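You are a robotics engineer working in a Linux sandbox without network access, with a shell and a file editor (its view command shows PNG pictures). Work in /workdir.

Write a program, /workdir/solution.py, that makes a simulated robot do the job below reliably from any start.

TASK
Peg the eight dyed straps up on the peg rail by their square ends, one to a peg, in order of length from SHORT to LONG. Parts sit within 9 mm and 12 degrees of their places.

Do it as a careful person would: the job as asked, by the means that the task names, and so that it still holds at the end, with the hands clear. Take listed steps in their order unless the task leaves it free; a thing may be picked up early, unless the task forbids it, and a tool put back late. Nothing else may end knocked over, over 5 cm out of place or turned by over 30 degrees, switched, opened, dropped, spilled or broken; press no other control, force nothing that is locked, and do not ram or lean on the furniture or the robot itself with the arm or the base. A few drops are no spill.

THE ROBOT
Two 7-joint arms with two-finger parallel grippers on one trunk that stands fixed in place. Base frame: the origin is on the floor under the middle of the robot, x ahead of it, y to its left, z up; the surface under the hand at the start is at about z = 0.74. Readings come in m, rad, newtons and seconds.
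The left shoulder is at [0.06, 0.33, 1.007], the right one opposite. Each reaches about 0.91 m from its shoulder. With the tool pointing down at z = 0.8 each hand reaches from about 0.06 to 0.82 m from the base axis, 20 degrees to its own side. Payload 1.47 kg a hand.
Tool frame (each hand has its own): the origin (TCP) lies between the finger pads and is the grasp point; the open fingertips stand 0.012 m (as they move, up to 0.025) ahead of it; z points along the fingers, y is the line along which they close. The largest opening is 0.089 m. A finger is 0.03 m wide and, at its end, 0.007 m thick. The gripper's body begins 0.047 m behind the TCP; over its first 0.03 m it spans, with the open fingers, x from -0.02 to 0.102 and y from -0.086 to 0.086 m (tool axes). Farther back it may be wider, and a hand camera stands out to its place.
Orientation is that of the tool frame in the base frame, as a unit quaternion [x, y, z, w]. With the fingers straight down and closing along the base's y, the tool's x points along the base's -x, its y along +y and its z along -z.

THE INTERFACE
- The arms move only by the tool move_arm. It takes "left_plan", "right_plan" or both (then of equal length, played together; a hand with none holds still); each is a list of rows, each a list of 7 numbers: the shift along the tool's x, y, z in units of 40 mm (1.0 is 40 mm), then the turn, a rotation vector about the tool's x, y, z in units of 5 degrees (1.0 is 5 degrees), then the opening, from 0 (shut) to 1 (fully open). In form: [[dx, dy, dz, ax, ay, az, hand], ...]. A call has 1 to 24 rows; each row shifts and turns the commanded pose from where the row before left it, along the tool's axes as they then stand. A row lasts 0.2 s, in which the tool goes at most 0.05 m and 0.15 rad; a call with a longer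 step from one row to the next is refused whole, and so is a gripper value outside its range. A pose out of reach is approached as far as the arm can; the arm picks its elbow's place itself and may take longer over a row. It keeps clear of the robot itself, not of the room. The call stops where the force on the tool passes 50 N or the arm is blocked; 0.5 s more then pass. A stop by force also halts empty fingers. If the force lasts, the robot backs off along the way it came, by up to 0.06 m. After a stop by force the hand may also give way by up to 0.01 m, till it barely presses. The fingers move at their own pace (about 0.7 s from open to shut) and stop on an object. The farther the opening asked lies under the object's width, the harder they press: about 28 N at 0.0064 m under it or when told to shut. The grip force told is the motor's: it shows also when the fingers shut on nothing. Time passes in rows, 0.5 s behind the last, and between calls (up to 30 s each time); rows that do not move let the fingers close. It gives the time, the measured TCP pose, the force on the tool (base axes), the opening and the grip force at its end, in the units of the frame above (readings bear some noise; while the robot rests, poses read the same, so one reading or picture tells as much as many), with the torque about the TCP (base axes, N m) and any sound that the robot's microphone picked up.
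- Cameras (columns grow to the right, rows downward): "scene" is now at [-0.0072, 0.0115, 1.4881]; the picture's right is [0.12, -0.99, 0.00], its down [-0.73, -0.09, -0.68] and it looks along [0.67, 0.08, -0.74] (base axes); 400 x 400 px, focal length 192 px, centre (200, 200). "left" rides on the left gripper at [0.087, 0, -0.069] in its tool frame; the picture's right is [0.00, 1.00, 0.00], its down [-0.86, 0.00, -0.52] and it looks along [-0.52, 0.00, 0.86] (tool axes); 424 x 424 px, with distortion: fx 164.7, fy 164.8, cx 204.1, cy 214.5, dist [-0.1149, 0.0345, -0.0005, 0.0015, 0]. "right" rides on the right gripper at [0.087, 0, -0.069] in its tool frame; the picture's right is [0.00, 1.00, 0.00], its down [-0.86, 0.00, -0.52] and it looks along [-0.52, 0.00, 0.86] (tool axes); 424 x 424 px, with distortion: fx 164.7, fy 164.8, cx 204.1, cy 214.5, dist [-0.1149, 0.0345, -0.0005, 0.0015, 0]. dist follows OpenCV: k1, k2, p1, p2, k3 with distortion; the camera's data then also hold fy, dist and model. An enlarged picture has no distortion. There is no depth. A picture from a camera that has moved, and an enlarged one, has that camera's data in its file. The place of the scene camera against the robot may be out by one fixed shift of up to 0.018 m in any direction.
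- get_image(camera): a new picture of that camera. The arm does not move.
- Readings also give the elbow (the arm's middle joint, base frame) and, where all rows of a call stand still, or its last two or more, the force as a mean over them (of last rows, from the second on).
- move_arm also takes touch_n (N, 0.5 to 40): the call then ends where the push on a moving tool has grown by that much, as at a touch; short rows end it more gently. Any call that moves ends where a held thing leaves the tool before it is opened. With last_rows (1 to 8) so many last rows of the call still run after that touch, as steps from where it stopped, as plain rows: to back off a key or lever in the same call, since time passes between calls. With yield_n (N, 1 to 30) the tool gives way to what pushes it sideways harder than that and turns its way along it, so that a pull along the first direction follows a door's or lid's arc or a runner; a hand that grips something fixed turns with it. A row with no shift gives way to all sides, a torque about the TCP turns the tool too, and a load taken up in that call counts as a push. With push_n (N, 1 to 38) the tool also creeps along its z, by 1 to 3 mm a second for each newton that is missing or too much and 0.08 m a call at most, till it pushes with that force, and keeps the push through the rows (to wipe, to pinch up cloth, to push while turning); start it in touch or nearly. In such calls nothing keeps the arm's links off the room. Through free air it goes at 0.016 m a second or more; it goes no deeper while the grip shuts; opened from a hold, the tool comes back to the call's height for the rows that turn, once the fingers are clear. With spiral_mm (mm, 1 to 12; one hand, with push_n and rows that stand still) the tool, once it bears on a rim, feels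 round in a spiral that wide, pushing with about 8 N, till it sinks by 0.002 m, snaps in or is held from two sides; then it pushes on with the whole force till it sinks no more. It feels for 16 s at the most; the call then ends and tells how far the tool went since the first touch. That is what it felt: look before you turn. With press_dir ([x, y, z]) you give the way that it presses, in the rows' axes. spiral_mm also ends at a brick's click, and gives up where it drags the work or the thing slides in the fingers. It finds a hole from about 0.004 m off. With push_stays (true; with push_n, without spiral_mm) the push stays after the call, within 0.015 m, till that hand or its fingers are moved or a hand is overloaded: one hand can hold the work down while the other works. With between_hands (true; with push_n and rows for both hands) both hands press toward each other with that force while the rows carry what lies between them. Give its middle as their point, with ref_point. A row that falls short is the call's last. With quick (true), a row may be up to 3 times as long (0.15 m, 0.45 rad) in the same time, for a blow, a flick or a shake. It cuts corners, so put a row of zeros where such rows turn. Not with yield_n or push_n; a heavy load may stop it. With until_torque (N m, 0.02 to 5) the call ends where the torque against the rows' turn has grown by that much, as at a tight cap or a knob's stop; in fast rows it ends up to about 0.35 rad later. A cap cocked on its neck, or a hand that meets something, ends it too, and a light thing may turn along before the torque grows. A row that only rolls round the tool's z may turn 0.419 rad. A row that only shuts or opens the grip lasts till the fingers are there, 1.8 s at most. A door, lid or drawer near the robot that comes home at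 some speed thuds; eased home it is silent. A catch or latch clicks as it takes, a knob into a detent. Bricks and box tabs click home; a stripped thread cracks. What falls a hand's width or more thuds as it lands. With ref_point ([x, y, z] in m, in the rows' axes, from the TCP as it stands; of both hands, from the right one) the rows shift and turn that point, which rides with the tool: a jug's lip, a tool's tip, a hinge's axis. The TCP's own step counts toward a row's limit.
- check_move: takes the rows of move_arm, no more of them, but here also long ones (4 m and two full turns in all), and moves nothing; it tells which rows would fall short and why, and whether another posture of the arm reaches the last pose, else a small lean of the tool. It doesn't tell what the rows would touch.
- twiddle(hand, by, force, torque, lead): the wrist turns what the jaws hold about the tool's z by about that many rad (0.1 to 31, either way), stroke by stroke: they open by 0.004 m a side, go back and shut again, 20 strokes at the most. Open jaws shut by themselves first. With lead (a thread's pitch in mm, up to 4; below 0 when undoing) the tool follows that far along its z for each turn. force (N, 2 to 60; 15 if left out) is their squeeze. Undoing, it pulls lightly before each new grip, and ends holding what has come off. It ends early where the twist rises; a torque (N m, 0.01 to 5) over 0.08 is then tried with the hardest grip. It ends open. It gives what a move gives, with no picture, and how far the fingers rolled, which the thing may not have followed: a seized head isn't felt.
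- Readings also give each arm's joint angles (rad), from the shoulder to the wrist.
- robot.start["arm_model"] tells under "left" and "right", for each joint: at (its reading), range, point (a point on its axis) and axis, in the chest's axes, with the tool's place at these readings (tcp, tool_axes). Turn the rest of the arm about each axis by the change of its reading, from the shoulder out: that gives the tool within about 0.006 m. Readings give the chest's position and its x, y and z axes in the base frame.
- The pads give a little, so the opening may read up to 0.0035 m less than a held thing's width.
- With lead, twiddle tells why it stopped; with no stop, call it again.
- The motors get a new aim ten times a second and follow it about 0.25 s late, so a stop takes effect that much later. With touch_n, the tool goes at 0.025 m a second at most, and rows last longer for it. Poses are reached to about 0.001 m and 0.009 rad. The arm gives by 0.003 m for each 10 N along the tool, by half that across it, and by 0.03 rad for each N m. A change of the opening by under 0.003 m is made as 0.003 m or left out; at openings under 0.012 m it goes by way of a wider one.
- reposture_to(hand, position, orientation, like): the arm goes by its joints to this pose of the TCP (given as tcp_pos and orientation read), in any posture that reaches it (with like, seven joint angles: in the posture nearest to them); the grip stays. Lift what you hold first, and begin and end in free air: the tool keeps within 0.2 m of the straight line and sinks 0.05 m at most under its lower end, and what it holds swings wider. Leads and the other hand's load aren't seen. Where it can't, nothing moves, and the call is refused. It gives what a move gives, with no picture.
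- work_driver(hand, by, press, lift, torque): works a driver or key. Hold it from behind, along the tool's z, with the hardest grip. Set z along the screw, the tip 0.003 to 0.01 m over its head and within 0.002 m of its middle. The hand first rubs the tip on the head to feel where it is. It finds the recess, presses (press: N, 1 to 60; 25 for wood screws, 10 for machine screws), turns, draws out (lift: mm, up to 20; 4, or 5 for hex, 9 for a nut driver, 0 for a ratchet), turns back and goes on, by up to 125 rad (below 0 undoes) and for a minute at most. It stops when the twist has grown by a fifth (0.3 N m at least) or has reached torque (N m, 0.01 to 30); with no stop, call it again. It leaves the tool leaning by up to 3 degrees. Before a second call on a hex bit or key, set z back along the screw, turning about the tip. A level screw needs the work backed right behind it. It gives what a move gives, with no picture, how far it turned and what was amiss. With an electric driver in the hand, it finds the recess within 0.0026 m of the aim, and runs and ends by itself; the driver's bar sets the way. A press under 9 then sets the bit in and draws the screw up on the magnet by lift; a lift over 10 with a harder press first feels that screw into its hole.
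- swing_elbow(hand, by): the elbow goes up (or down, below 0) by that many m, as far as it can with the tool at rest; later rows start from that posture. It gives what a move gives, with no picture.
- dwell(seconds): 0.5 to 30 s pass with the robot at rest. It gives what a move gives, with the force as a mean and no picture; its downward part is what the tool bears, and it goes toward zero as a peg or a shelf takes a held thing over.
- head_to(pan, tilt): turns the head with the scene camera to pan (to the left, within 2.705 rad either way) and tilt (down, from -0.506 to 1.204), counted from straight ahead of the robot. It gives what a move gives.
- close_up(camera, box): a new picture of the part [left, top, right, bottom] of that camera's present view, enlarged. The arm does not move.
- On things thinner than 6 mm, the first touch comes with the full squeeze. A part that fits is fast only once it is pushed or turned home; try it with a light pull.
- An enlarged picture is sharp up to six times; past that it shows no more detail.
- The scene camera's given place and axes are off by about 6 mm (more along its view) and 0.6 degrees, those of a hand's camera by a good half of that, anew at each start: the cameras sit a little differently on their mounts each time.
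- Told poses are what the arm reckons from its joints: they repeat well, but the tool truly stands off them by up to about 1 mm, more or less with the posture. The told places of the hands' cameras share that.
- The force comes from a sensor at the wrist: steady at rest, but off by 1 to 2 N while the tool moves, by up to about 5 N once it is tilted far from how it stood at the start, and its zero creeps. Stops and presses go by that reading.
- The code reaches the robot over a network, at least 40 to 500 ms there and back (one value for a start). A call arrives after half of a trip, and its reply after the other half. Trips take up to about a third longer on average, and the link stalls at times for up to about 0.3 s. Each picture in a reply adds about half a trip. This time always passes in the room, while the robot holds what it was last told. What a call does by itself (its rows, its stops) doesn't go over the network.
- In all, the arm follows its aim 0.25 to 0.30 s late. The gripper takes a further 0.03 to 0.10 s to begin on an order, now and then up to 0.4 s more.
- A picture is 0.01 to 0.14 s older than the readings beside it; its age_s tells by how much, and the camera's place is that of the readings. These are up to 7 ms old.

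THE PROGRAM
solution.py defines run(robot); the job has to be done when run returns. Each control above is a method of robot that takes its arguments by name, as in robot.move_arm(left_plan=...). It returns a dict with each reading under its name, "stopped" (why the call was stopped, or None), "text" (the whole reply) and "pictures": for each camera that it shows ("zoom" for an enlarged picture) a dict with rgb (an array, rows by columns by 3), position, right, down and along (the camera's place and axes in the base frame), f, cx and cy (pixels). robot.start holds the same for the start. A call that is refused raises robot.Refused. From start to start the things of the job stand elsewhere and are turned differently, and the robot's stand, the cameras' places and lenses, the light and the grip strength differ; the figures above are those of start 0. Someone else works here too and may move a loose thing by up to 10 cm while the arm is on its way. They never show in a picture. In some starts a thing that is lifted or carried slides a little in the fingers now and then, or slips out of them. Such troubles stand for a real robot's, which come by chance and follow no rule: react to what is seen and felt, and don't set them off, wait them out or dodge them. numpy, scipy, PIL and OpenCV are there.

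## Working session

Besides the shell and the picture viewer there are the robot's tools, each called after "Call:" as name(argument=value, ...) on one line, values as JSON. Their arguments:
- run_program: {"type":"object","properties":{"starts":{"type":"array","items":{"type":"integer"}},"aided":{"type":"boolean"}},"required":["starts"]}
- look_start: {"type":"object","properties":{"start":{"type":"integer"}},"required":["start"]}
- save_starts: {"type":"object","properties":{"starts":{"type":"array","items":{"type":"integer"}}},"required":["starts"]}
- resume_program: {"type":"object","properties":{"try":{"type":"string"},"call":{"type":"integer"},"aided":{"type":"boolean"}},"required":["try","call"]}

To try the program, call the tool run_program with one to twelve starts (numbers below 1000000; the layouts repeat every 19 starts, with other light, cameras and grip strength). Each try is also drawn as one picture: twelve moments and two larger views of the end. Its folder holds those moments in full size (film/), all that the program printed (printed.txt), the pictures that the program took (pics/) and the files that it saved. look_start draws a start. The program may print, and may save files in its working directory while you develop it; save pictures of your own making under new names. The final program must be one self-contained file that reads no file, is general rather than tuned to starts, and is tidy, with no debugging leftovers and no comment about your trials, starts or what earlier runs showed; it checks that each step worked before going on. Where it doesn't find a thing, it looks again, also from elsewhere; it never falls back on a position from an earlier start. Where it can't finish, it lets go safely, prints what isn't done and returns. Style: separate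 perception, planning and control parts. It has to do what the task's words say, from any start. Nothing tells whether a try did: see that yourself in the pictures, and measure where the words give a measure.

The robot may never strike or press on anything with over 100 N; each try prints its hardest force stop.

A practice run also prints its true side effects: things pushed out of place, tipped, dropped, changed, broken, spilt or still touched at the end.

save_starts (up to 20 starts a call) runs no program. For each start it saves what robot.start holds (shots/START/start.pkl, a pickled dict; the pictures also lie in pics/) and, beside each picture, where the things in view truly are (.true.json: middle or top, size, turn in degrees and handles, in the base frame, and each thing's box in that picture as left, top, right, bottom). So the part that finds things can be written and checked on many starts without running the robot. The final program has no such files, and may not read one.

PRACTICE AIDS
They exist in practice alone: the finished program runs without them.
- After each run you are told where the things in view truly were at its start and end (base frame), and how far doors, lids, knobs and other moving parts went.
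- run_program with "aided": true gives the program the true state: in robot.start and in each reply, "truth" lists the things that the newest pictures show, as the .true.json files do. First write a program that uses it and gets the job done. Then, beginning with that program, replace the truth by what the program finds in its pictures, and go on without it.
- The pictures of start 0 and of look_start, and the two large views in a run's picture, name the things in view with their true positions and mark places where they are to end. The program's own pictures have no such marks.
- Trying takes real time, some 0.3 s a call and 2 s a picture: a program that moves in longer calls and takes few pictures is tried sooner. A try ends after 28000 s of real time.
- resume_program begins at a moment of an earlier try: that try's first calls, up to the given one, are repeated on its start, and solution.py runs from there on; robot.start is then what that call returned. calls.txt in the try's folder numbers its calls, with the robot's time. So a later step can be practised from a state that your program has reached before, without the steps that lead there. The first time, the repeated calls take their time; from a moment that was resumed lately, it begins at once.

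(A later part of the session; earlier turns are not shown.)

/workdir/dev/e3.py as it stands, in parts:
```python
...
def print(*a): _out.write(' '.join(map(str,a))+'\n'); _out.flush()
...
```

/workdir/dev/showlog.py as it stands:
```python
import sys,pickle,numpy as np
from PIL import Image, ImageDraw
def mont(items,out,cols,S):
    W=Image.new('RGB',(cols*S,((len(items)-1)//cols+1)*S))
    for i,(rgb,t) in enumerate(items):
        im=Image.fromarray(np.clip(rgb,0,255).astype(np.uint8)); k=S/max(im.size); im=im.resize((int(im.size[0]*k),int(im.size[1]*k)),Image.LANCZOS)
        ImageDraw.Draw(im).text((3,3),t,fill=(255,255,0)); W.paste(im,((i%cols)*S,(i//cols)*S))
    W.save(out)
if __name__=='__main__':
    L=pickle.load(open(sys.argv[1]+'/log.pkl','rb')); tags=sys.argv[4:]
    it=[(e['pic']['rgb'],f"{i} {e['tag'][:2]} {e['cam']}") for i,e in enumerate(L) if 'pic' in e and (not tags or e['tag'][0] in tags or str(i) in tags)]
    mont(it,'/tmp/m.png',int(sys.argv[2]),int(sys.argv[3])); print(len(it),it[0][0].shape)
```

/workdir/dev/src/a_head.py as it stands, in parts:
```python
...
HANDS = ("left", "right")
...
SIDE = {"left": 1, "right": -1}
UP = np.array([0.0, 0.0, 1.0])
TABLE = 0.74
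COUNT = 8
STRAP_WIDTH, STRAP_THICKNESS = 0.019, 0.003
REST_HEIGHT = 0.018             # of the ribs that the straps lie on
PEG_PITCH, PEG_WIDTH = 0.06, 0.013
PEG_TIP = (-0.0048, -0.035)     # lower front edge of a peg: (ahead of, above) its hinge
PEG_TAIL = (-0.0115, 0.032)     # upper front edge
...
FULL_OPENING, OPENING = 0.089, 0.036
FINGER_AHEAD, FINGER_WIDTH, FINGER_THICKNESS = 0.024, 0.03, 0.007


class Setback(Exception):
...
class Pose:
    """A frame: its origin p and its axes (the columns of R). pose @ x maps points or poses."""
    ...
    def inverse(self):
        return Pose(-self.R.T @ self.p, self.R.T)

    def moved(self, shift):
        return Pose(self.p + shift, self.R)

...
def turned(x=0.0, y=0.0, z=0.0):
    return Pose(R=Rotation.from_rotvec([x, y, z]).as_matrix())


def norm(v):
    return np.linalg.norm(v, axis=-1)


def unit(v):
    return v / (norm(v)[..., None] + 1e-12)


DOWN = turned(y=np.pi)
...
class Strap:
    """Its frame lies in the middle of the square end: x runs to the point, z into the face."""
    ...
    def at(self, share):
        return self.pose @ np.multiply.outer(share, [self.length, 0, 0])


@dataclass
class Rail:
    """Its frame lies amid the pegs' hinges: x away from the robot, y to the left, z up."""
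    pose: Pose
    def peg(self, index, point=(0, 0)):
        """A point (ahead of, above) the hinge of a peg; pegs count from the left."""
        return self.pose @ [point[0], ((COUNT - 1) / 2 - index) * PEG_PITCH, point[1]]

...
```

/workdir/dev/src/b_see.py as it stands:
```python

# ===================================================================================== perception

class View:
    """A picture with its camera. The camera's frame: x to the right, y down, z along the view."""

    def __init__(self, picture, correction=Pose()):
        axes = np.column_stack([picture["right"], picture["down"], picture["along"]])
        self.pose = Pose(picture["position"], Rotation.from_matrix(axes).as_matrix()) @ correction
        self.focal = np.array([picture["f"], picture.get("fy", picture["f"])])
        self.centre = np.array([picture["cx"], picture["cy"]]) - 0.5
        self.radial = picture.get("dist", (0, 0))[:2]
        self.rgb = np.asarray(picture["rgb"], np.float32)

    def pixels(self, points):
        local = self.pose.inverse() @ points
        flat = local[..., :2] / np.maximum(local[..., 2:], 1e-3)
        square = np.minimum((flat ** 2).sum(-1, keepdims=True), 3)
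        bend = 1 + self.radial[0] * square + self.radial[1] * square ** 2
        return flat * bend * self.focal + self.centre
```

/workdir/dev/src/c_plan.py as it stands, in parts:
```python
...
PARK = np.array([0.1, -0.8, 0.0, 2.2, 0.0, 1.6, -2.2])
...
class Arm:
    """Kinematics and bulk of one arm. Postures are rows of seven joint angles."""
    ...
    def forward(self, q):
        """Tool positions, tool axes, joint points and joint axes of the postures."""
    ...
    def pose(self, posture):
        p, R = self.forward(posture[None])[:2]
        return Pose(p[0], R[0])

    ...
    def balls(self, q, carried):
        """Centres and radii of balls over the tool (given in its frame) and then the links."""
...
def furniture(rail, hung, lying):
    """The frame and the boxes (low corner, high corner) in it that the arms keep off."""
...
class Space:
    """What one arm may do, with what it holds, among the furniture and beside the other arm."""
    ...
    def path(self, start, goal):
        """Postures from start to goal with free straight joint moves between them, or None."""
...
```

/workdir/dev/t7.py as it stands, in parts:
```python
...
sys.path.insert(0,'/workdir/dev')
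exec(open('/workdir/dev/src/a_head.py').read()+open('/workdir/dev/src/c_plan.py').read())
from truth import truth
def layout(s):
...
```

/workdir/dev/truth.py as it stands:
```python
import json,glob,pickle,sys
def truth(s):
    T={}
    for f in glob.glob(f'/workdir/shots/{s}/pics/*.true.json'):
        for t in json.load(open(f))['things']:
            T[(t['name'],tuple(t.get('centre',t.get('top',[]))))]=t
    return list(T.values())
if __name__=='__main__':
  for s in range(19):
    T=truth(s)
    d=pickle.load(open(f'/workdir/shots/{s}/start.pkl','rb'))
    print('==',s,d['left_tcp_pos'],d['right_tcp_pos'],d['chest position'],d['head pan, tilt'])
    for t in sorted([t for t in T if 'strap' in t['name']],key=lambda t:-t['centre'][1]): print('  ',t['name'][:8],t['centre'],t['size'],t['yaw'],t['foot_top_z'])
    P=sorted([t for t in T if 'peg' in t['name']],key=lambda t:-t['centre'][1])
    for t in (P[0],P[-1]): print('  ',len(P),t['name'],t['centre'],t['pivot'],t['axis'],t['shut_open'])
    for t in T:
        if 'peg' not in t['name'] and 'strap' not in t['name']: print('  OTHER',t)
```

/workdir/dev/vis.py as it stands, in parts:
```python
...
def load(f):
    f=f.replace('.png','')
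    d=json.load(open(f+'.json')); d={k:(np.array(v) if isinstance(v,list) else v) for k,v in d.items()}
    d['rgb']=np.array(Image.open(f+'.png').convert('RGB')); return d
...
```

```bash
cd /workdir/dev && cat > t10.py <<'E'
from t7 import *
import glob
np.set_printoptions(precision=2,suppress=True,linewidth=150)
st=pickle.load(open(f'/workdir/shots/0/start.pkl','rb')); arms={h:Arm(st,h) for h in HANDS}
def sw(h,q):
    P=arms[h].forward(np.array([q]))[2][0]; s,e,w=P[1],P[3],P[4]; a=unit(w-s); up=unit(UP-a*a[2]); v=e-s
    return np.degrees(np.arctan2(v@np.cross(up,a),v@up))*SIDE[h],e[2]
R=[]
for d in glob.glob('/workdir/runs/019*')+glob.glob('/workdir/runs/020*'):
    for e in pickle.load(open(d+'/log.pkl','rb')):
        if e['tag'][0] in('held','lying','pegs','under2'):
            q=np.array(e['reading'][e['cam']+'_joint angles']); R.append((*sw(e['cam'],q),d[-7:],e['tag'][:2],e['cam'],q))
R.sort(key=lambda r:r[0])
for r in R[:12]+R[-6:]: print('%.0f %.3f'%r[:2],*r[2:])
R.sort(key=lambda r:r[1]); print()
for r in R[:10]: print('%.0f %.3f'%r[:2],*r[2:])
for h,q in (('left',[1.19,1.23,-1.24,2.35,0.2,-1.16,-2.09]),('left',[1.29,0.96,-1.16,2.38,0.19,-0.9,-2.32]),('right',[1.14,1.42,-1.18,2.49,0.28,-1.34,-1.93]),('left',[1.52,0.36,-0.56,2.04,-1.62,0.62,-0.82])):
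    rail,S=layout(18); sp=Space(arms,h,PARK,furniture(None,{},[])); c,r=arms[h].balls(np.array([q]),sp.carried)
    print(sw(h,q),arms[h].pose(np.array(q)).p,(norm(c[0][:,None]-sp.others)-r[:,None]-sp.other_radii).min())
E
python3 t10.py
```

```text
-61 1.057 start11 ('held', 0.215) right [ 1.2   1.31 -1.04  2.03  0.51 -0.92 -2.34]
-55 1.111 start11 ('held', 0.11) left [ 1.01  1.13 -1.1   2.15  0.2  -1.1  -2.28]
-54 1.126 start40 ('held', 0.11) left [ 1.11  1.07 -1.13  2.34  0.21 -1.19 -2.28]
-44 1.133 start11 ('lying', 0.14) right [ 0.82  1.02 -0.93  1.16 -2.37 -1.17  0.08]
-44 1.119 start11 ('lying', 0.14) right [ 0.82  1.07 -0.9   1.2  -2.34 -1.09  0.06]
-42 1.190 start11 ('held', 0.125) left [ 1.36  0.82 -1.14  2.13 -2.67  0.86  0.41]
-41 1.127 start11 ('lying', 0.17) left [ 0.52  1.03 -0.85  1.06 -2.36 -1.19 -0.36]
-40 1.115 start11 ('lying', 0.17) left [ 0.52  1.07 -0.82  1.12 -2.33 -1.1  -0.39]
-40 1.164 start11 ('held', 0.17) left [ 1.37  0.9  -0.95  1.78 -2.19  0.68 -0.04]
-40 1.157 start11 ('lying', 0.125) left [ 0.73  0.93 -0.91  1.31 -2.31 -1.   -0.37]
-39 1.144 start11 ('lying', 0.125) left [ 0.71  0.97 -0.86  1.36 -2.27 -0.91 -0.41]
-37 1.120 start11 ('held', 0.14) right [ 1.26  1.05 -0.77  1.3  -1.7   0.67 -0.59]
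84 1.063 start25 ('lying', 0.11) right [-0.57  1.4   1.69  2.05 -1.36  1.6  -1.46]
85 1.062 start35 ('lying', 0.11) right [-0.64  1.4   1.68  1.97 -1.37  1.61 -1.82]
85 1.038 start37 ('lying', 0.185) left [ 0.1   1.46  1.57  1.61 -1.46  1.56 -1.51]
85 1.057 start37 ('lying', 0.185) left [ 0.11  1.41  1.63  1.59 -1.41  1.62 -1.52]
95 1.000 start29 ('lying', 0.14) right [-0.83  1.61  1.69  2.2  -1.53  1.7  -1.64]
95 1.019 start29 ('lying', 0.14) right [-0.81  1.57  1.79  2.17 -1.44  1.75 -1.63]

95 1.000 start29 ('lying', 0.14) right [-0.83  1.61  1.69  2.2  -1.53  1.7  -1.64]
95 1.019 start29 ('lying', 0.14) right [-0.81  1.57  1.79  2.17 -1.44  1.75 -1.63]
75 1.033 start20 ('lying', 0.185) left [ 0.57  1.44  1.33  0.7  -1.57  1.49 -1.68]
85 1.038 start37 ('lying', 0.185) left [ 0.1   1.46  1.57  1.61 -1.46  1.56 -1.51]
76 1.042 start25 ('lying', 0.17) right [ 0.44  1.41  1.37  0.87 -1.32  1.52 -1.66]
84 1.043 _start4 ('lying', 0.2) left [-0.55  1.45  1.58  2.04 -1.72  1.52 -1.62]
61 1.045 start22 ('lying', 0.17) right [ 0.43  1.36  1.11  0.82 -1.46  1.25 -1.93]
84 1.046 start25 ('lying', 0.11) right [-0.58  1.44  1.6   2.08 -1.44  1.53 -1.45]
84 1.048 start35 ('lying', 0.11) right [-0.65  1.43  1.59  2.   -1.44  1.53 -1.81]
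83 1.050 start37 ('lying', 0.125) right [-0.22  1.42  1.57  1.9  -1.43  1.52 -1.37]
(np.float64(-65.32508529603273), np.float64(1.0887128439821594)) [0.67 0.26 0.97] 0.061075688676859835
(np.float64(-49.49187960794956), np.float64(1.1577057938884059)) [0.66 0.23 0.96] 0.05534330966882409
(np.float64(-76.20404830588232), np.float64(1.031055563311161)) [ 0.62 -0.31  0.92] 0.06180862651604735
(np.float64(-10.942791675212327), np.float64(1.2653469814502762)) [ 0.48 -0.13  0.93] 0.07329357769683018
```

```bash
cd /workdir && python3 dev/showlog.py runs/020_start36 8 250 held clamped hung clamped2
```

```text
32 (424, 424, 3)
```

View /tmp/m.png

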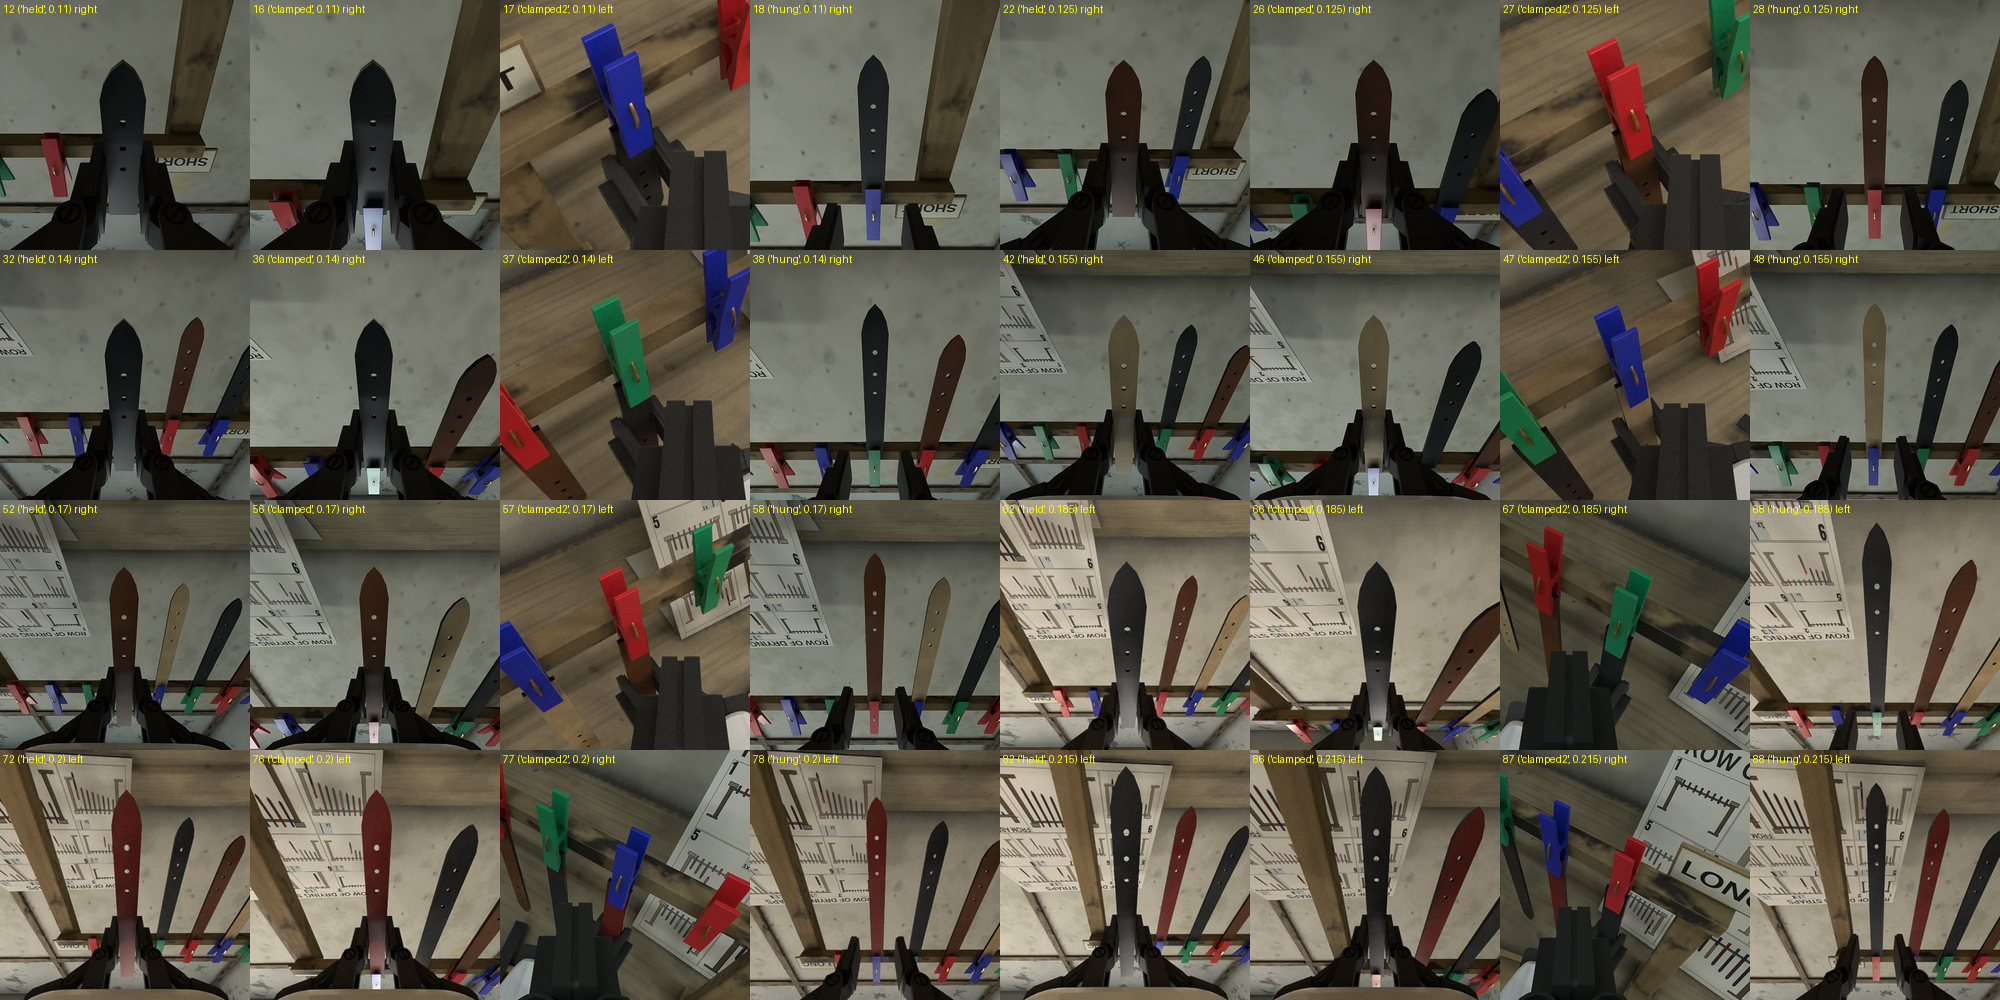

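```bash
cd /workdir/dev && cat > data.py <<'E'
import sys,pickle,glob,time,os
sys.path.insert(0,'/workdir/dev')
for f in 'a_head b_see c_plan'.split(): exec(compile(open(f'/workdir/dev/src/{f}.py').read(),f,'exec'))
from showlog import mont
np.set_printoptions(precision=2,suppress=True,linewidth=170)
def logs(pat=('019*','020*')):
    for d in sorted(sum([glob.glob('/workdir/runs/'+p) for p in pat],[])):
        if not os.path.exists(d+'/log.pkl'): continue
        L=pickle.load(open(d+'/log.pkl','rb'))
        if len(L)>5: yield d.split('start')[1],L
def tag(L,t): return [e for e in L if e['tag'][0]==t]
def tool(e,h=None):
    h=h or e['cam']; return Pose(e['reading'][h+'_tcp_pos'],Rotation.from_quat(e['reading'][h+'_orientation']).as_matrix())
E
cat > p1.py <<'E'
from data import *
it=[]
for s,L in logs():
    for e in tag(L,'fingers'):
        g=e['pic']['rgb'].mean(2); wall=np.median(g[100:380,170:250]); m=g<0.55*wall
        im=e['pic']['rgb'].copy(); im[m^ndimage.binary_erosion(m,iterations=2)]=(255,0,0); it.append((im,f'{s} {wall:.0f} {e["reading"][e["cam"]+"_grip_width"]}'))
mont(it,'/tmp/m.png',9,210)
E
python3 p1.py
```

```text
(no output)
```

View /tmp/m.png

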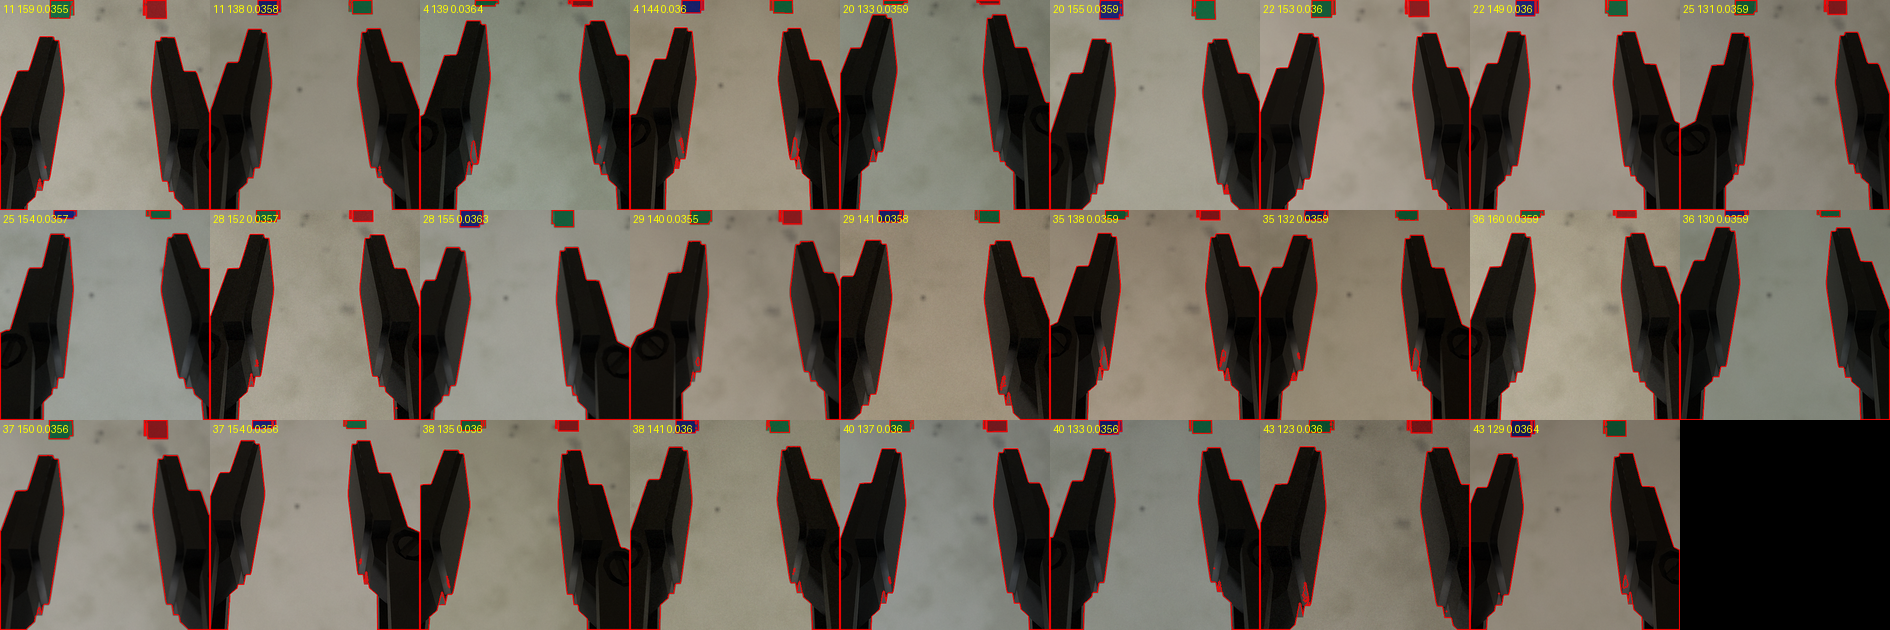

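```bash
cd /workdir/dev && python3 - <<'E'
s=open('src/b_see.py').read()
s=s[:s.index("        return flat * bend")]+'''        return flat * bend * self.focal + self.centre

    def shows(self, points):
        pixels = self.pixels(points)
        return ((pixels > 1) & (pixels < len(self.rgb) - 2)).all(-1)

    def colours(self, grid):
        """The colours seen at a two-dimensional array of points."""
        return cv2.remap(self.rgb, self.pixels(grid).astype(np.float32), None, cv2.INTER_LINEAR,
                         borderMode=cv2.BORDER_REPLICATE)


def patches(mask, least):
    """Boxes (left, top, right, bottom) round the patches of a mask that have so many pixels."""
    stats = cv2.connectedComponentsWithStats(mask.astype(np.uint8))[2][1:]
    stats = stats[stats[:, 4] >= least]
    return np.c_[stats[:, :2], stats[:, :2] + stats[:, 2:4]] - 0.5


def mount_correction(view, tool, opening):
    """How a hand's camera truly sits on its mount, from the dark fingers before a light ground."""
    brightness = cv2.blur(view.rgb, (3, 3)).max(2)
    boxes = patches(brightness < 0.55 * np.percentile(brightness, 75), brightness.size / 25)
    if len(boxes) != 2:
        return None
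    left, right = boxes[boxes[:, 0].argsort()]
    marks = tool @ [(PAD_CORNER[0], -opening / 2, PAD_CORNER[1]),
                    (PAD_CORNER[0], opening / 2, PAD_CORNER[1]), (TIP_CORNER[0], 0, TIP_CORNER[1])]

    def misfit(shift):
        pixels = view.pixels(marks - view.pose.R @ shift)
        return pixels[(0, 1, 2), (0, 0, 1)] - (left[2], right[0], (left[1] + right[1]) / 2)

    shift = least_squares(misfit, np.zeros(3)).x
    return Pose(shift) if norm(shift) < 0.02 else None


def peg_spots(view):
    """The middles of the strongly coloured patches in a view; wood's hues do not count."""
    rgb = cv2.GaussianBlur(view.rgb, (0, 0), 0.7)
    brightness = rgb.min(2)
    red, green, blue = (rgb / np.median(rgb[brightness >= np.percentile(brightness, 80)], 0)).T
    excess = np.max([blue - np.maximum(red, green), green - red, 0.8 * (red - 2 * green + blue)], 0)
    boxes = patches((excess > 0.08 + 0.1 * (red + green + blue)).T, 12)
    return (boxes[:, :2] + boxes[:, 2:]) / 2


def find_rail(view):
    """The rail, roughly: a level row of evenly spaced coloured spots, seen from above."""
    spots = peg_spots(view)
    rays = np.c_[(spots - view.centre) / view.focal, np.ones(len(spots))] @ view.pose.R.T
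    rays = rays[rays[:, 2] < -0.1]
    rays /= -rays[:, 2:]
    best, least = None, 0.15 * PEG_PITCH
    for first, last in product(rays, rays):
        across = first - last
        if across[1] <= abs(across[0]):
            continue
        drop = (COUNT - 1) * PEG_PITCH / norm(across)
        error = drop * norm(np.linspace(first, last, COUNT)[:, None] - rays).min(1).max()
        middle = view.pose.p + drop * (first + last) / 2
        if error < least and middle[2] > TABLE + 0.15:
            best, least = Rail(turned(z=np.arctan2(-across[0], across[1])).moved(middle)), error
    return best


def fit_rail(views, rail):
    """The rail that fits the pegs in these views best, or None if they do not bear it out."""
    corners = np.array([[rail.pose.inverse() @ rail.peg(index, (face * ahead, above))
                         + (0, side * PEG_WIDTH / 2, 0)
                         for ahead, above in (PEG_TIP, PEG_TAIL)
                         for face in (1, -1) for side in (1, -1)] for index in range(COUNT)])

    def middle(view, index, change):
        pixels = view.pixels(rail.pose @ turned(z=change[3]).moved(change[:3]) @ corners[index])
        return (pixels.min(0) + pixels.max(0)) / 2

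    def misfit(change):
        offsets = [spots - middle(view, index, change) for view, spots, index in pegs]
        return np.concatenate([offset[norm(offset).argmin()] for offset in offsets])

    sightings = [(view, peg_spots(view)) for view in views]
    for _ in range(2):
        pegs = [(view, spots, index) for view, spots in sightings for index in range(COUNT)
                if len(spots) and view.shows(rail.pose @ corners[index]).all()]
        if len(pegs) < 4:
            return None
        fit = least_squares(misfit, np.zeros(4), loss="soft_l1", x_scale=0.01)
        rail = Rail(rail.pose @ turned(z=fit.x[3]).moved(fit.x[:3]))
    return rail if np.median(abs(fit.fun)) < 3 else None
'''
open('src/b_see.py','w').write(s)
s=open('src/a_head.py').read()
s=s.replace("0.024, 0.03, 0.007\n","0.024, 0.03, 0.007\nPAD_CORNER, TIP_CORNER = (-0.015, 0.021), (0.014, 0.024)    # (x, z) of the fingers' outline\n")
open('src/a_head.py','w').write(s)
E
cat > p2.py <<'E'
from data import *
C=[];E=[]
for s,L in logs(sys.argv[1:] or ('019*','020*')):
    P=tag(L,'rail')[0]['p']; er=lambda r: None if r is None else np.r_[(r.pose.p-P)*1000,np.degrees(r.pose.R[1,0])].round(1)
    r0=find_rail(View(tag(L,'wide')[0]['pic'])); r1=r0 and fit_rail([View(tag(L,'railzoom')[0]['pic'])],r0)
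    cor={e['cam']:mount_correction(View(e['pic']),tool(e),e['reading'][e['cam']+'_grip_width']) for e in tag(L,'fingers')}
    r2=r1 and fit_rail([View(e['pic'],cor[e['cam']]) for e in tag(L,'pegs')],r1)
    print(s,len(peg_spots(View(tag(L,'wide')[0]['pic']))),er(r0),er(r1),er(r2),[(c.p*1000).round(1).tolist() for c in cor.values()]); C+=[c.p for c in cor.values()]; E+=[er(r2)]
print(np.mean(C,0)*1000,np.std(C,0)*1000,np.mean(E,0),np.std(E,0))
E
python3 p2.py
```

```text
11 9 [-7.8  4.2  2.2 -0.4] [-6.   4.  -0.8 -0.2] [ 1.2 -0.1  1.6 -0.1] [[0.5, -3.4, 5.4], [0.0, -1.2, 1.5]]
4 9 [-5.2 -1.6 11.3  0.7] [-1.8 -1.4  7.2  0.7] [0.8 0.4 0.3 0.3] [[-1.4, 1.7, 5.2], [0.0, -2.5, -4.8]]
20 9 [-4.5  8.2 10.  -0.6] [-4.7  7.6  7.4 -0.6] [ 1.6 -0.4  0.9 -0. ] [[1.7, 6.4, -0.1], [-0.5, -5.6, 4.5]]
22 9 [-1.1  5.7 27.9  1.1] [-0.8  6.1 25.5  0.8] [-1.4  0.1  1.6  0.1] [[-1.3, -1.5, 5.4], [1.3, -1.9, -1.7]]
25 9 [-5.3 -1.7  2.7 -0.9] [-5.5 -2.1  1.3 -0.5] [ 1.8 -0.6  0.2 -0. ] [[-3.3, -2.5, -4.2], [-4.4, 0.4, 5.2]]
28 9 [ 2.5  7.2  4.1 -0.9] [ 2.8  6.9  2.2 -0.9] [ 2.2 -1.   1.  -0. ] [[-0.1, 0.9, 3.1], [4.8, -4.6, 0.1]]
29 9 [-4.   2.2 13.4  0. ] [-3.7  2.3 10.6 -0.2] [ 1.  -0.4  1.  -0.3] [[-5.7, -2.2, -3.6], [2.8, -0.6, 10.5]]
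35 9 [ -1.1 -14.7  13.4  -0.9] [ -1.6 -14.3  11.7  -0.7] [ 1.   0.8  1.  -0.2] [[-1.2, 0.1, 1.0], [4.4, -1.1, -1.3]]
36 9 [-10.8   5.5  15.3   0.7] [-9.2  5.4 12.5  0.6] [ 0.  -0.6  0.6  0.4] [[0.4, 0.9, 1.6], [2.4, 3.7, 3.6]]
37 9 [-9.1  9.  30.6 -0.1] [-6.7  8.8 26.3 -0.4] [ 1.5 -0.5  1.8 -0.3] [[-0.3, -0.2, 8.1], [4.8, 2.1, -1.6]]
38 9 [-3.1 -4.8 11.1 -0.3] [-1.3 -4.3  8.   0. ] [-1.1 -0.2  0.8  0. ] [[5.3, -0.3, 4.9], [1.2, -0.5, -0.3]]
40 9 [-7.6 -0.8  7.1  0. ] [-5.8 -0.9  4.7 -0.1] [ 1.2 -0.5  1.1  0.2] [[-1.6, -1.5, 4.2], [0.8, -0.8, -1.8]]
43 9 [11.8  2.  11.3 -1.3] [13.8  1.2  7.9 -1.2] [-0.2 -0.2  2.1 -0.4] [[-1.8, 1.0, 13.1], [5.3, -3.2, 0.3]]
[ 0.54 -0.63  2.25] [2.83 2.46 4.31] [ 0.74 -0.25  1.08 -0.02] [1.06 0.45 0.54 0.23]
```

```bash
cd /workdir/dev && cat > p3.py <<'E'
from data import *
R=[]
for s,L in logs(sys.argv[1:] or ('019*','020*')):
    P=tag(L,'rail')[0]['p']
    for e,p in zip(tag(L,'fingers'),tag(L,'pegs')):
        w=e['reading'][e['cam']+'_grip_width']; row=[w*1000]
        for ww in (w,0.0359):
            c=mount_correction(View(e['pic']),tool(e),ww); v=View(p['pic'],c); r=fit_rail([v,v],Rail(Pose(P))); k=3.5-2.3*SIDE[e['cam']]
            row+=list((r.peg(k)-Rail(Pose(P)).peg(k))*1000)
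        R.append(row+[c.p[2]*1000,SIDE[e['cam']]])
R=np.array(R); print(R.mean(0),R.std(0)); print(np.corrcoef(R.T)[[0,-2,-1]])
E
python3 p3.py
```

```text
[35.89  0.66 -0.26  1.11  0.63 -0.27  1.1   2.21  0.  ] [0.23 0.88 0.74 0.72 1.   0.74 0.68 4.4  1.  ]
[[ 1.   -0.31  0.2  -0.34  0.56  0.2  -0.18  0.2  -0.1 ]
 [ 0.2  -0.22  0.13  0.26 -0.02  0.13  0.3   1.    0.24]
 [-0.1  -0.36 -0.24  0.09 -0.4  -0.24  0.07  0.24  1.  ]]
```

```bash
cd /workdir/dev && cat >> data.py <<'E'
def corrections(L): return {e['cam']:mount_correction(View(e['pic']),tool(e),e['reading'][e['cam']+'_grip_width']) for e in tag(L,'fingers')}
def true_strap(T,L):
    for t in T:
        if 'dyed' in t['name'] and abs(max(t['size'])-L)<0.005: return t
def as_strap(t):
    L=max(t['size']); R=(turned(z=np.radians(t['yaw']+90))@DOWN).R
    return Strap(Pose(np.r_[t['centre'][:2],np.mean(t['foot_top_z'])]-R[:,0]*L/2,R),L)
E
cat > p4.py <<'E'
from data import *
it=[]
for s,L in logs(['020_start36']):
    C=corrections(L)
    for e in tag(L,'lying')[1:8:2]:
        st=as_strap(true_strap(e['truth'],e['tag'][1])); v=View(e['pic'],C[e['cam']])
        u,w=np.meshgrid(st.length+np.arange(-0.035,0.005,0.0001),np.arange(-0.02,0.02,0.0001))
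        im=v.colours(st.pose@np.stack([u,w,u*0-0.0015],-1)); im=255*(im/255)**0.7; im[::50]+=30; im[:,::50]+=30; it.append((im,str(st.length)))
mont(it,'/tmp/m.png',4,400)
E
python3 p4.py
```

```text
(no output)
```

View /tmp/m.png

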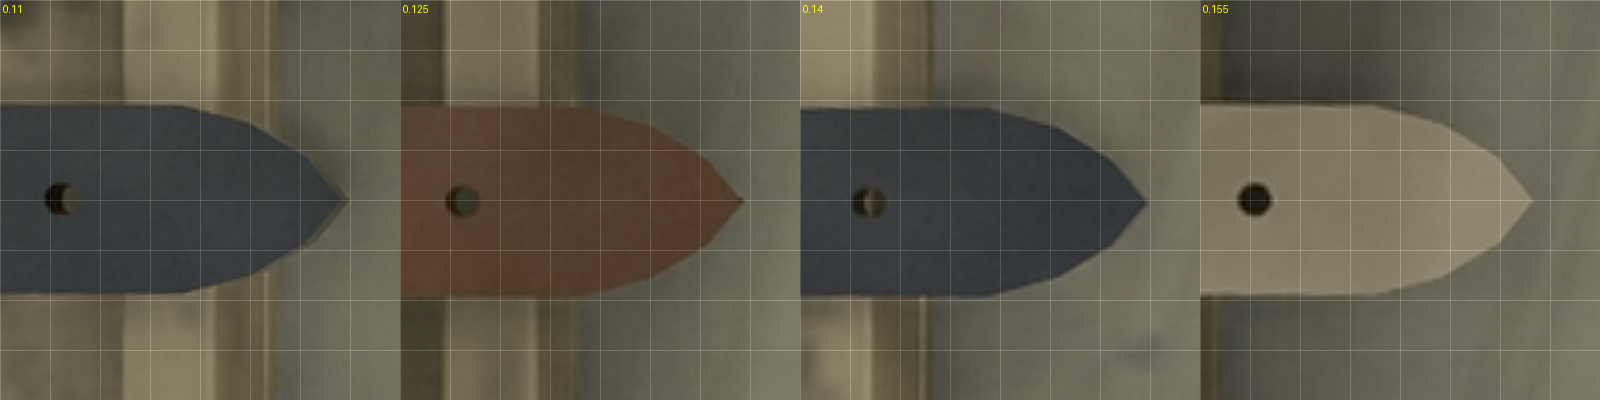

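```bash
cd /workdir/dev && python3 -c "import cv2; print(cv2.__version__, cv2.createLineSegmentDetector())" && python3 - <<'E'
s=open('src/b_see.py').read()
s=s.replace('''    def shows(self, points):''','''    def rays(self, pixels):
        """The directions of these pixels of an undistorted view."""
        flat = (pixels - self.centre) / self.focal
        return np.insert(flat, 2, 1, axis=-1) @ self.pose.R.T

    def on_level(self, pixels, height):
        rays = self.rays(pixels)
        return self.pose.p + rays * (height - self.pose.p[2]) / np.minimum(rays[..., 2:], -1e-3)

    def shows(self, points):''')
s=s.replace('''    spots = peg_spots(view)
    rays = np.c_[(spots - view.centre) / view.focal, np.ones(len(spots))] @ view.pose.R.T
''','''    rays = view.rays(peg_spots(view))
''')
s+='''

def overhead(views, middle, span):
    """Views from one place, joined into one that looks straight down: a pixel to a millimetre."""
    eye, size = views[0].pose.p, int(1000 * span)
    offset = 1000 * (middle - eye)
    joined = View({"position": eye, "right": (0, -1, 0), "down": (-1, 0, 0), "along": -UP,
                   "f": -offset[2], "cx": size / 2 + offset[1], "cy": size / 2 + offset[0],
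                   "rgb": np.zeros((size, size, 3))})
    grid = joined.on_level(np.indices((size, size)).T, middle[2])
    for view in views:
        joined.rgb = np.where(view.shows(grid)[..., None], view.colours(grid), joined.rgb)
    return joined


def outline(length):
    """Points round a strap in its frame, their outward directions and which part they are on."""
    corners = np.array([(0, 0, 0), (0, STRAP_WIDTH / 2, 0)]
                       + [(length - back, half, 0) for back, half in TAPER])
    counts = np.array([3, 24, 2, 2, 2])
    edge = np.repeat(np.arange(len(counts)), counts)
    share = np.concatenate([(np.arange(count) + 0.5) / count for count in counts])
    along = np.diff(corners, axis=0)[edge]
    points, outward = corners[edge] + along * share[:, None], unit(np.cross(UP, along))
    mirror = (1, -1, 1)
    return (np.r_[points, points * mirror], np.r_[outward, outward * mirror],
            np.tile(np.minimum(edge, POINT), 2))


def find_edges(view, points, outward, reach, colour):
    """Where a thing of this colour ends near each point, and the step in colour there."""
    blur = 1.5 * np.median(norm(points - view.pose.p)) / view.focal[0]
    offsets = np.linspace(-reach, reach, 61)
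    inner, outer = (view.colours(points[:, None] + outward[:, None] * (offsets + s)[:, None])
                    for s in (-blur, blur))
    step = norm(outer - inner)
    likeness = 1 / (1 + (norm(inner - colour) / (12 + 0.15 * norm(colour))) ** 2)
    strength = step * likeness if reach > 0.002 else step
    best = ndimage.gaussian_filter1d(strength, 15 * blur / reach, mode="constant").argmax(1)
    return points + outward * offsets[best, None], step[np.arange(len(best)), best]


def fit_strap(view, strap, spread, reach=0.008, hidden=(0, 0)):
    """Fit a strap's outline to a view, leaving out the hidden stretch of it. spread tells how far
    its middle may be off, how far it may be turned (both in its own axes) and how much longer it
    may be. Gives the fitted strap and how well the worst of its parts is borne out (0 to 1)."""
    def varied(x):
        change = x * spread
        length = strap.length + change[6]
        middle = turned(*change[3:6]).moved(change[:3] + (strap.length / 2, 0, 0))
        return Strap(strap.pose @ middle @ Pose([-length / 2, 0, 0]), length)

    def misfit(x):
        trial = varied(x)
        pixels = view.pixels(trial.pose @ (outline(trial.length)[0] + rim)[used])
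        return np.r_[((pixels - found) * normals).sum(1) * distinct, 0.5 * x]

    x, fitted = np.zeros(len(spread)), strap
    for within in (reach, reach / 2, 0.0025, 0.0015):
        local, outward, part = outline(fitted.length)
        eye = fitted.pose.inverse() @ view.pose.p
        rim = np.outer(np.sign(((eye - local) * outward).sum(1)), UP * STRAP_THICKNESS / 2)
        points, outward = fitted.pose @ (local + rim), outward @ fitted.pose.R.T
        used = view.shows(points) & ~((hidden[0] < local[:, 0]) & (local[:, 0] < hidden[1]))
        if used.sum() < 16:
            return strap, 0.0
        colour = np.median(view.colours(fitted.pose @ (local[None, used] * (1, 0.4, 1))), (0, 1))
        edges, step = find_edges(view, points[used], outward[used], within, colour)
        found, distinct = view.pixels(edges), step > 7
        tangents = view.pixels(edges + 1e-4 * np.cross(fitted.pose.R[:, 2], outward[used])) - found
        normals = unit(tangents)[:, ::-1] * (1, -1)
        fit = least_squares(misfit, x, loss="cauchy", f_scale=500 * within, max_nfev=15)
        x, fitted = fit.x, varied(fit.x)
    borne = distinct & (abs(fit.fun[:len(found)]) < 1.5)
    return fitted, min(borne[part[used] == kind].mean() for kind in np.unique(part[used]))


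def best_run(gains):
    """The first and last index of the run with the greatest sum, and that sum."""
    sums = np.r_[0, np.cumsum(gains)]
    last = (sums - np.minimum.accumulate(sums)).argmax()
    first = sums[:last + 1].argmin()
    return first, last - 1, sums[last] - sums[first]


def find_bands(view, height):
    """Plain, level bands of a strap's width along straight edges: their ends, best first."""
    detector = cv2.createLineSegmentDetector()
    lines = [detector.detect(view.rgb[..., k].astype(np.uint8))[0] for k in (0, 2)]
    lines = np.reshape([line for some in lines if some is not None for line in some], (-1, 2, 2))
    stations = np.arange(-0.24, 0.24, 0.002)
    lanes = np.array([-0.7, -0.33, -0.16, 0.16, 0.33, 0.7]) * STRAP_WIDTH
    bands = []
    for (a, b), side in product(view.on_level(lines, height), (1, -1)):
        if not 0.025 < norm(b - a) < 0.3:
            continue
        along = unit(b - a)
        across = np.cross(UP, along)
        spine = (a + b + side * STRAP_WIDTH * across) / 2 + np.outer(stations, along)
        strip = view.colours(spine[:, None] + np.outer(lanes, across))
        face = strip[:, 1:-1].mean(1)
        colour = np.median(face[abs(stations) < norm(b - a) / 2], 0)
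        alike = (norm(face - colour) < 20 + 0.22 * norm(colour)) & view.shows(spine)
        edged = (norm(strip[:, (0, -1)] - face[:, None]).min(1)
                 > 8 + 2 * norm(strip[:, 1:-1] - face[:, None]).max(1))
        first, last, score = best_run(np.where(alike, np.where(edged, 1, -0.4), -0.7))
        if score > 25:
            bands.append((score, spine[first], spine[last]))
    return [band[1:] for band in sorted(bands, key=lambda band: -band[0])]


def lying_between(square, point):
    along = unit(point - square)
    axes = np.column_stack([along, np.cross(along, UP), -UP])
    return Strap(Pose(square - UP * STRAP_THICKNESS / 2, axes), norm(point - square) + TAPER[1][0])


def find_straps(view, height, spread):
    """The straps that lie in a view at about this height."""
    straps, tried = [], []
    for a, b in find_bands(view, height):
        middle = (a + b) / 2
        if (any(strap.covers(np.array([a + middle, b + middle]) / 2) for strap in straps)
                or any(norm(middle - other) < 0.004 for other in tried)):
            continue
        tried.append(middle)
        strap, support = max((fit_strap(view, lying_between(*ends), spread)
                              for ends in ((a, b), (b, a))), key=lambda fit: fit[1])
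        DBG.append((strap,support))
        if support > 0.6 and strap.length > 0.08 and view.shows(strap.at([0, 1])).all():
            straps.append(strap)
    return straps
DBG=[]
'''
open('src/b_see.py','w').write(s)
s=open('src/a_head.py').read()
s=s.replace("REST_HEIGHT =","TAPER = [(0.0158, 0.0095), (0.0089, 0.0076), (0.0034, 0.0043), (0, 0)]  # (from point, half width)\nSQUARE, SIDES, POINT = range(3)\nREST_HEIGHT =")
s=s.replace('''[self.length, 0, 0])
''','''[self.length, 0, 0])

    def covers(self, points):
        local = self.pose.inverse() @ points - (self.length / 2, 0, 0)
        return (abs(local[:, :2]) < (self.length / 2 + 0.01, STRAP_WIDTH / 2)).all()
''')
open('src/a_head.py','w').write(s)
E
cat >> data.py <<'E'
def draw(v,S,col=(255,255,0),im=None):
    im=np.ascontiguousarray(v.rgb.astype(np.uint8)) if im is None else im
    for s in S:
        for p in v.pixels(s.pose@outline(s.length)[0]): cv2.circle(im,(int(round(p[0])),int(round(p[1]))),1,col,-1)
    return im
E
cat > p5.py <<'E'
from data import *
it=[]
for s,L in logs(sys.argv[1:] or ('019*','020*')):
    P=tag(L,'rail')[0]['p']; w=View(tag(L,'wide')[0]['pic']); r=fit_rail([View(tag(L,'railzoom')[0]['pic'])],find_rail(w))
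    V=[View(e['pic']) for e in tag(L,'wide')+tag(L,'tile')[:2]]
    for v in V: v.pose=v.pose.moved(P-r.pose.p)
    t0=time.time(); o=overhead(V,np.array([P[0]-0.1,P[1],0.761]),0.8); DBG.clear()
    S=find_straps(o,0.761,np.array([0.01,0.01,0,0,0,0.1,0.02])); T=[as_strap(t) for t in tag(L,'wide')[0]['truth'] if 'dyed' in t['name']]
    m=[min(T,key=lambda t:norm(t.at(.5)-x.at(.5))) for x in S]
    print(s,len(S),'dL',np.array([(x.length-t.length)*1000 for x,t in zip(S,m)]).round(1),'dp %.1f'%max(norm(x.pose.p-t.pose.p)*1000 for x,t in zip(S,m)),np.sort([d[1] for d in DBG])[::-1][5:12],len(DBG),'%.1fs'%(time.time()-t0))
    it.append((draw(o,S,im=draw(o,[d[0] for d in DBG],(255,0,255)))[100:700,100:700],s))
mont(it[:6],'/tmp/m.png',3,600)
E
python3 p5.py
```

```text
4.12.0 < cv2.LineSegmentDetector 0x7f6748c58c10>
11 11 dL [ -1.   -4.3  -1.   92.1  -3.5  -3.3  -1.   -3.7   0.2 -14.7 -53.3] dp 272.0 [1.   1.   1.   0.98 0.83 0.81 0.75] 23 4.3s
4 8 dL [-0.4 -3.  -0.9 -3.  -2.8 -1.1 -4.2 -2.6] dp 119.8 [1.   1.   1.   0.83 0.  ] 10 3.2s
20 10 dL [ -2.3  -1.2   1.7  -1.8  -1.   -2.4  -1.3  -1.3 -49.2 -59.8] dp 259.0 [1.   1.   1.   1.   0.98 0.83 0.67] 12 3.4s
22 8 dL [ 1.  -2.2  0.7 -1.  -1.9  0.1 -3.  -0.2] dp 166.4 [1.   1.   1.   0.92 0.83 0.67 0.33] 13 3.0s
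25 9 dL [ -1.3  -4.2  -1.3  -3.5  -4.   -1.2  -2.8  -1.7 -27.8] dp 293.0 [1.   1.   1.   0.75 0.17 0.17] 11 3.1s
28 9 dL [-1.7 -3.7 -2.2 -3.7 -3.4 -1.9 67.8 -2.2  1.1] dp 376.1 [1.   1.   1.   0.67] 9 2.3s
29 10 dL [ -0.5  -3.1  -0.6  -3.2  -2.9   0.6  -2.5   0.8 -35.  -24.1] dp 228.5 [1.   1.   1.   0.98 0.92 0.42 0.17] 13 3.0s
35 9 dL [  1.5  -2.3  -0.1  -2.1  -2.    0.2  -3.8   1.1 -80.6] dp 213.6 [1.   1.   1.   0.75 0.33 0.33 0.33] 19 3.5s
36 8 dL [-2.4 -0.9 -3.4 -2.8 -1.3 -1.2 -1.  -3.4] dp 3.2 [1.   1.   1.   0.83 0.83 0.67 0.5 ] 13 3.1s
37 9 dL [ -0.3  -0.9  -0.6  -1.6  -1.7  -0.6  -2.1  -0.  -48.3] dp 398.9 [1.   1.   1.   1.   1.   0.92 0.5 ] 13 3.2s
38 10 dL [ -0.6  -4.1  -0.1  -3.5  -3.   -0.5  -3.6   6.8 -99.4 -39.3] dp 410.2 [1.   1.   1.   0.98 0.75 0.67 0.58] 15 2.9s
40 9 dL [ -0.8  -4.8  -0.6  -3.7  -3.4  -1.1  -3.4  -1.  -90.8] dp 301.1 [1.   1.   1.   0.83 0.58 0.5  0.33] 14 2.8s
43 9 dL [  0.1  -2.8   0.5  -2.3  -1.9  -0.7  -3.1  -3.2 -47.3] dp 199.1 [1.   1.   1.   0.75 0.58 0.33 0.17] 17 3.7s
```

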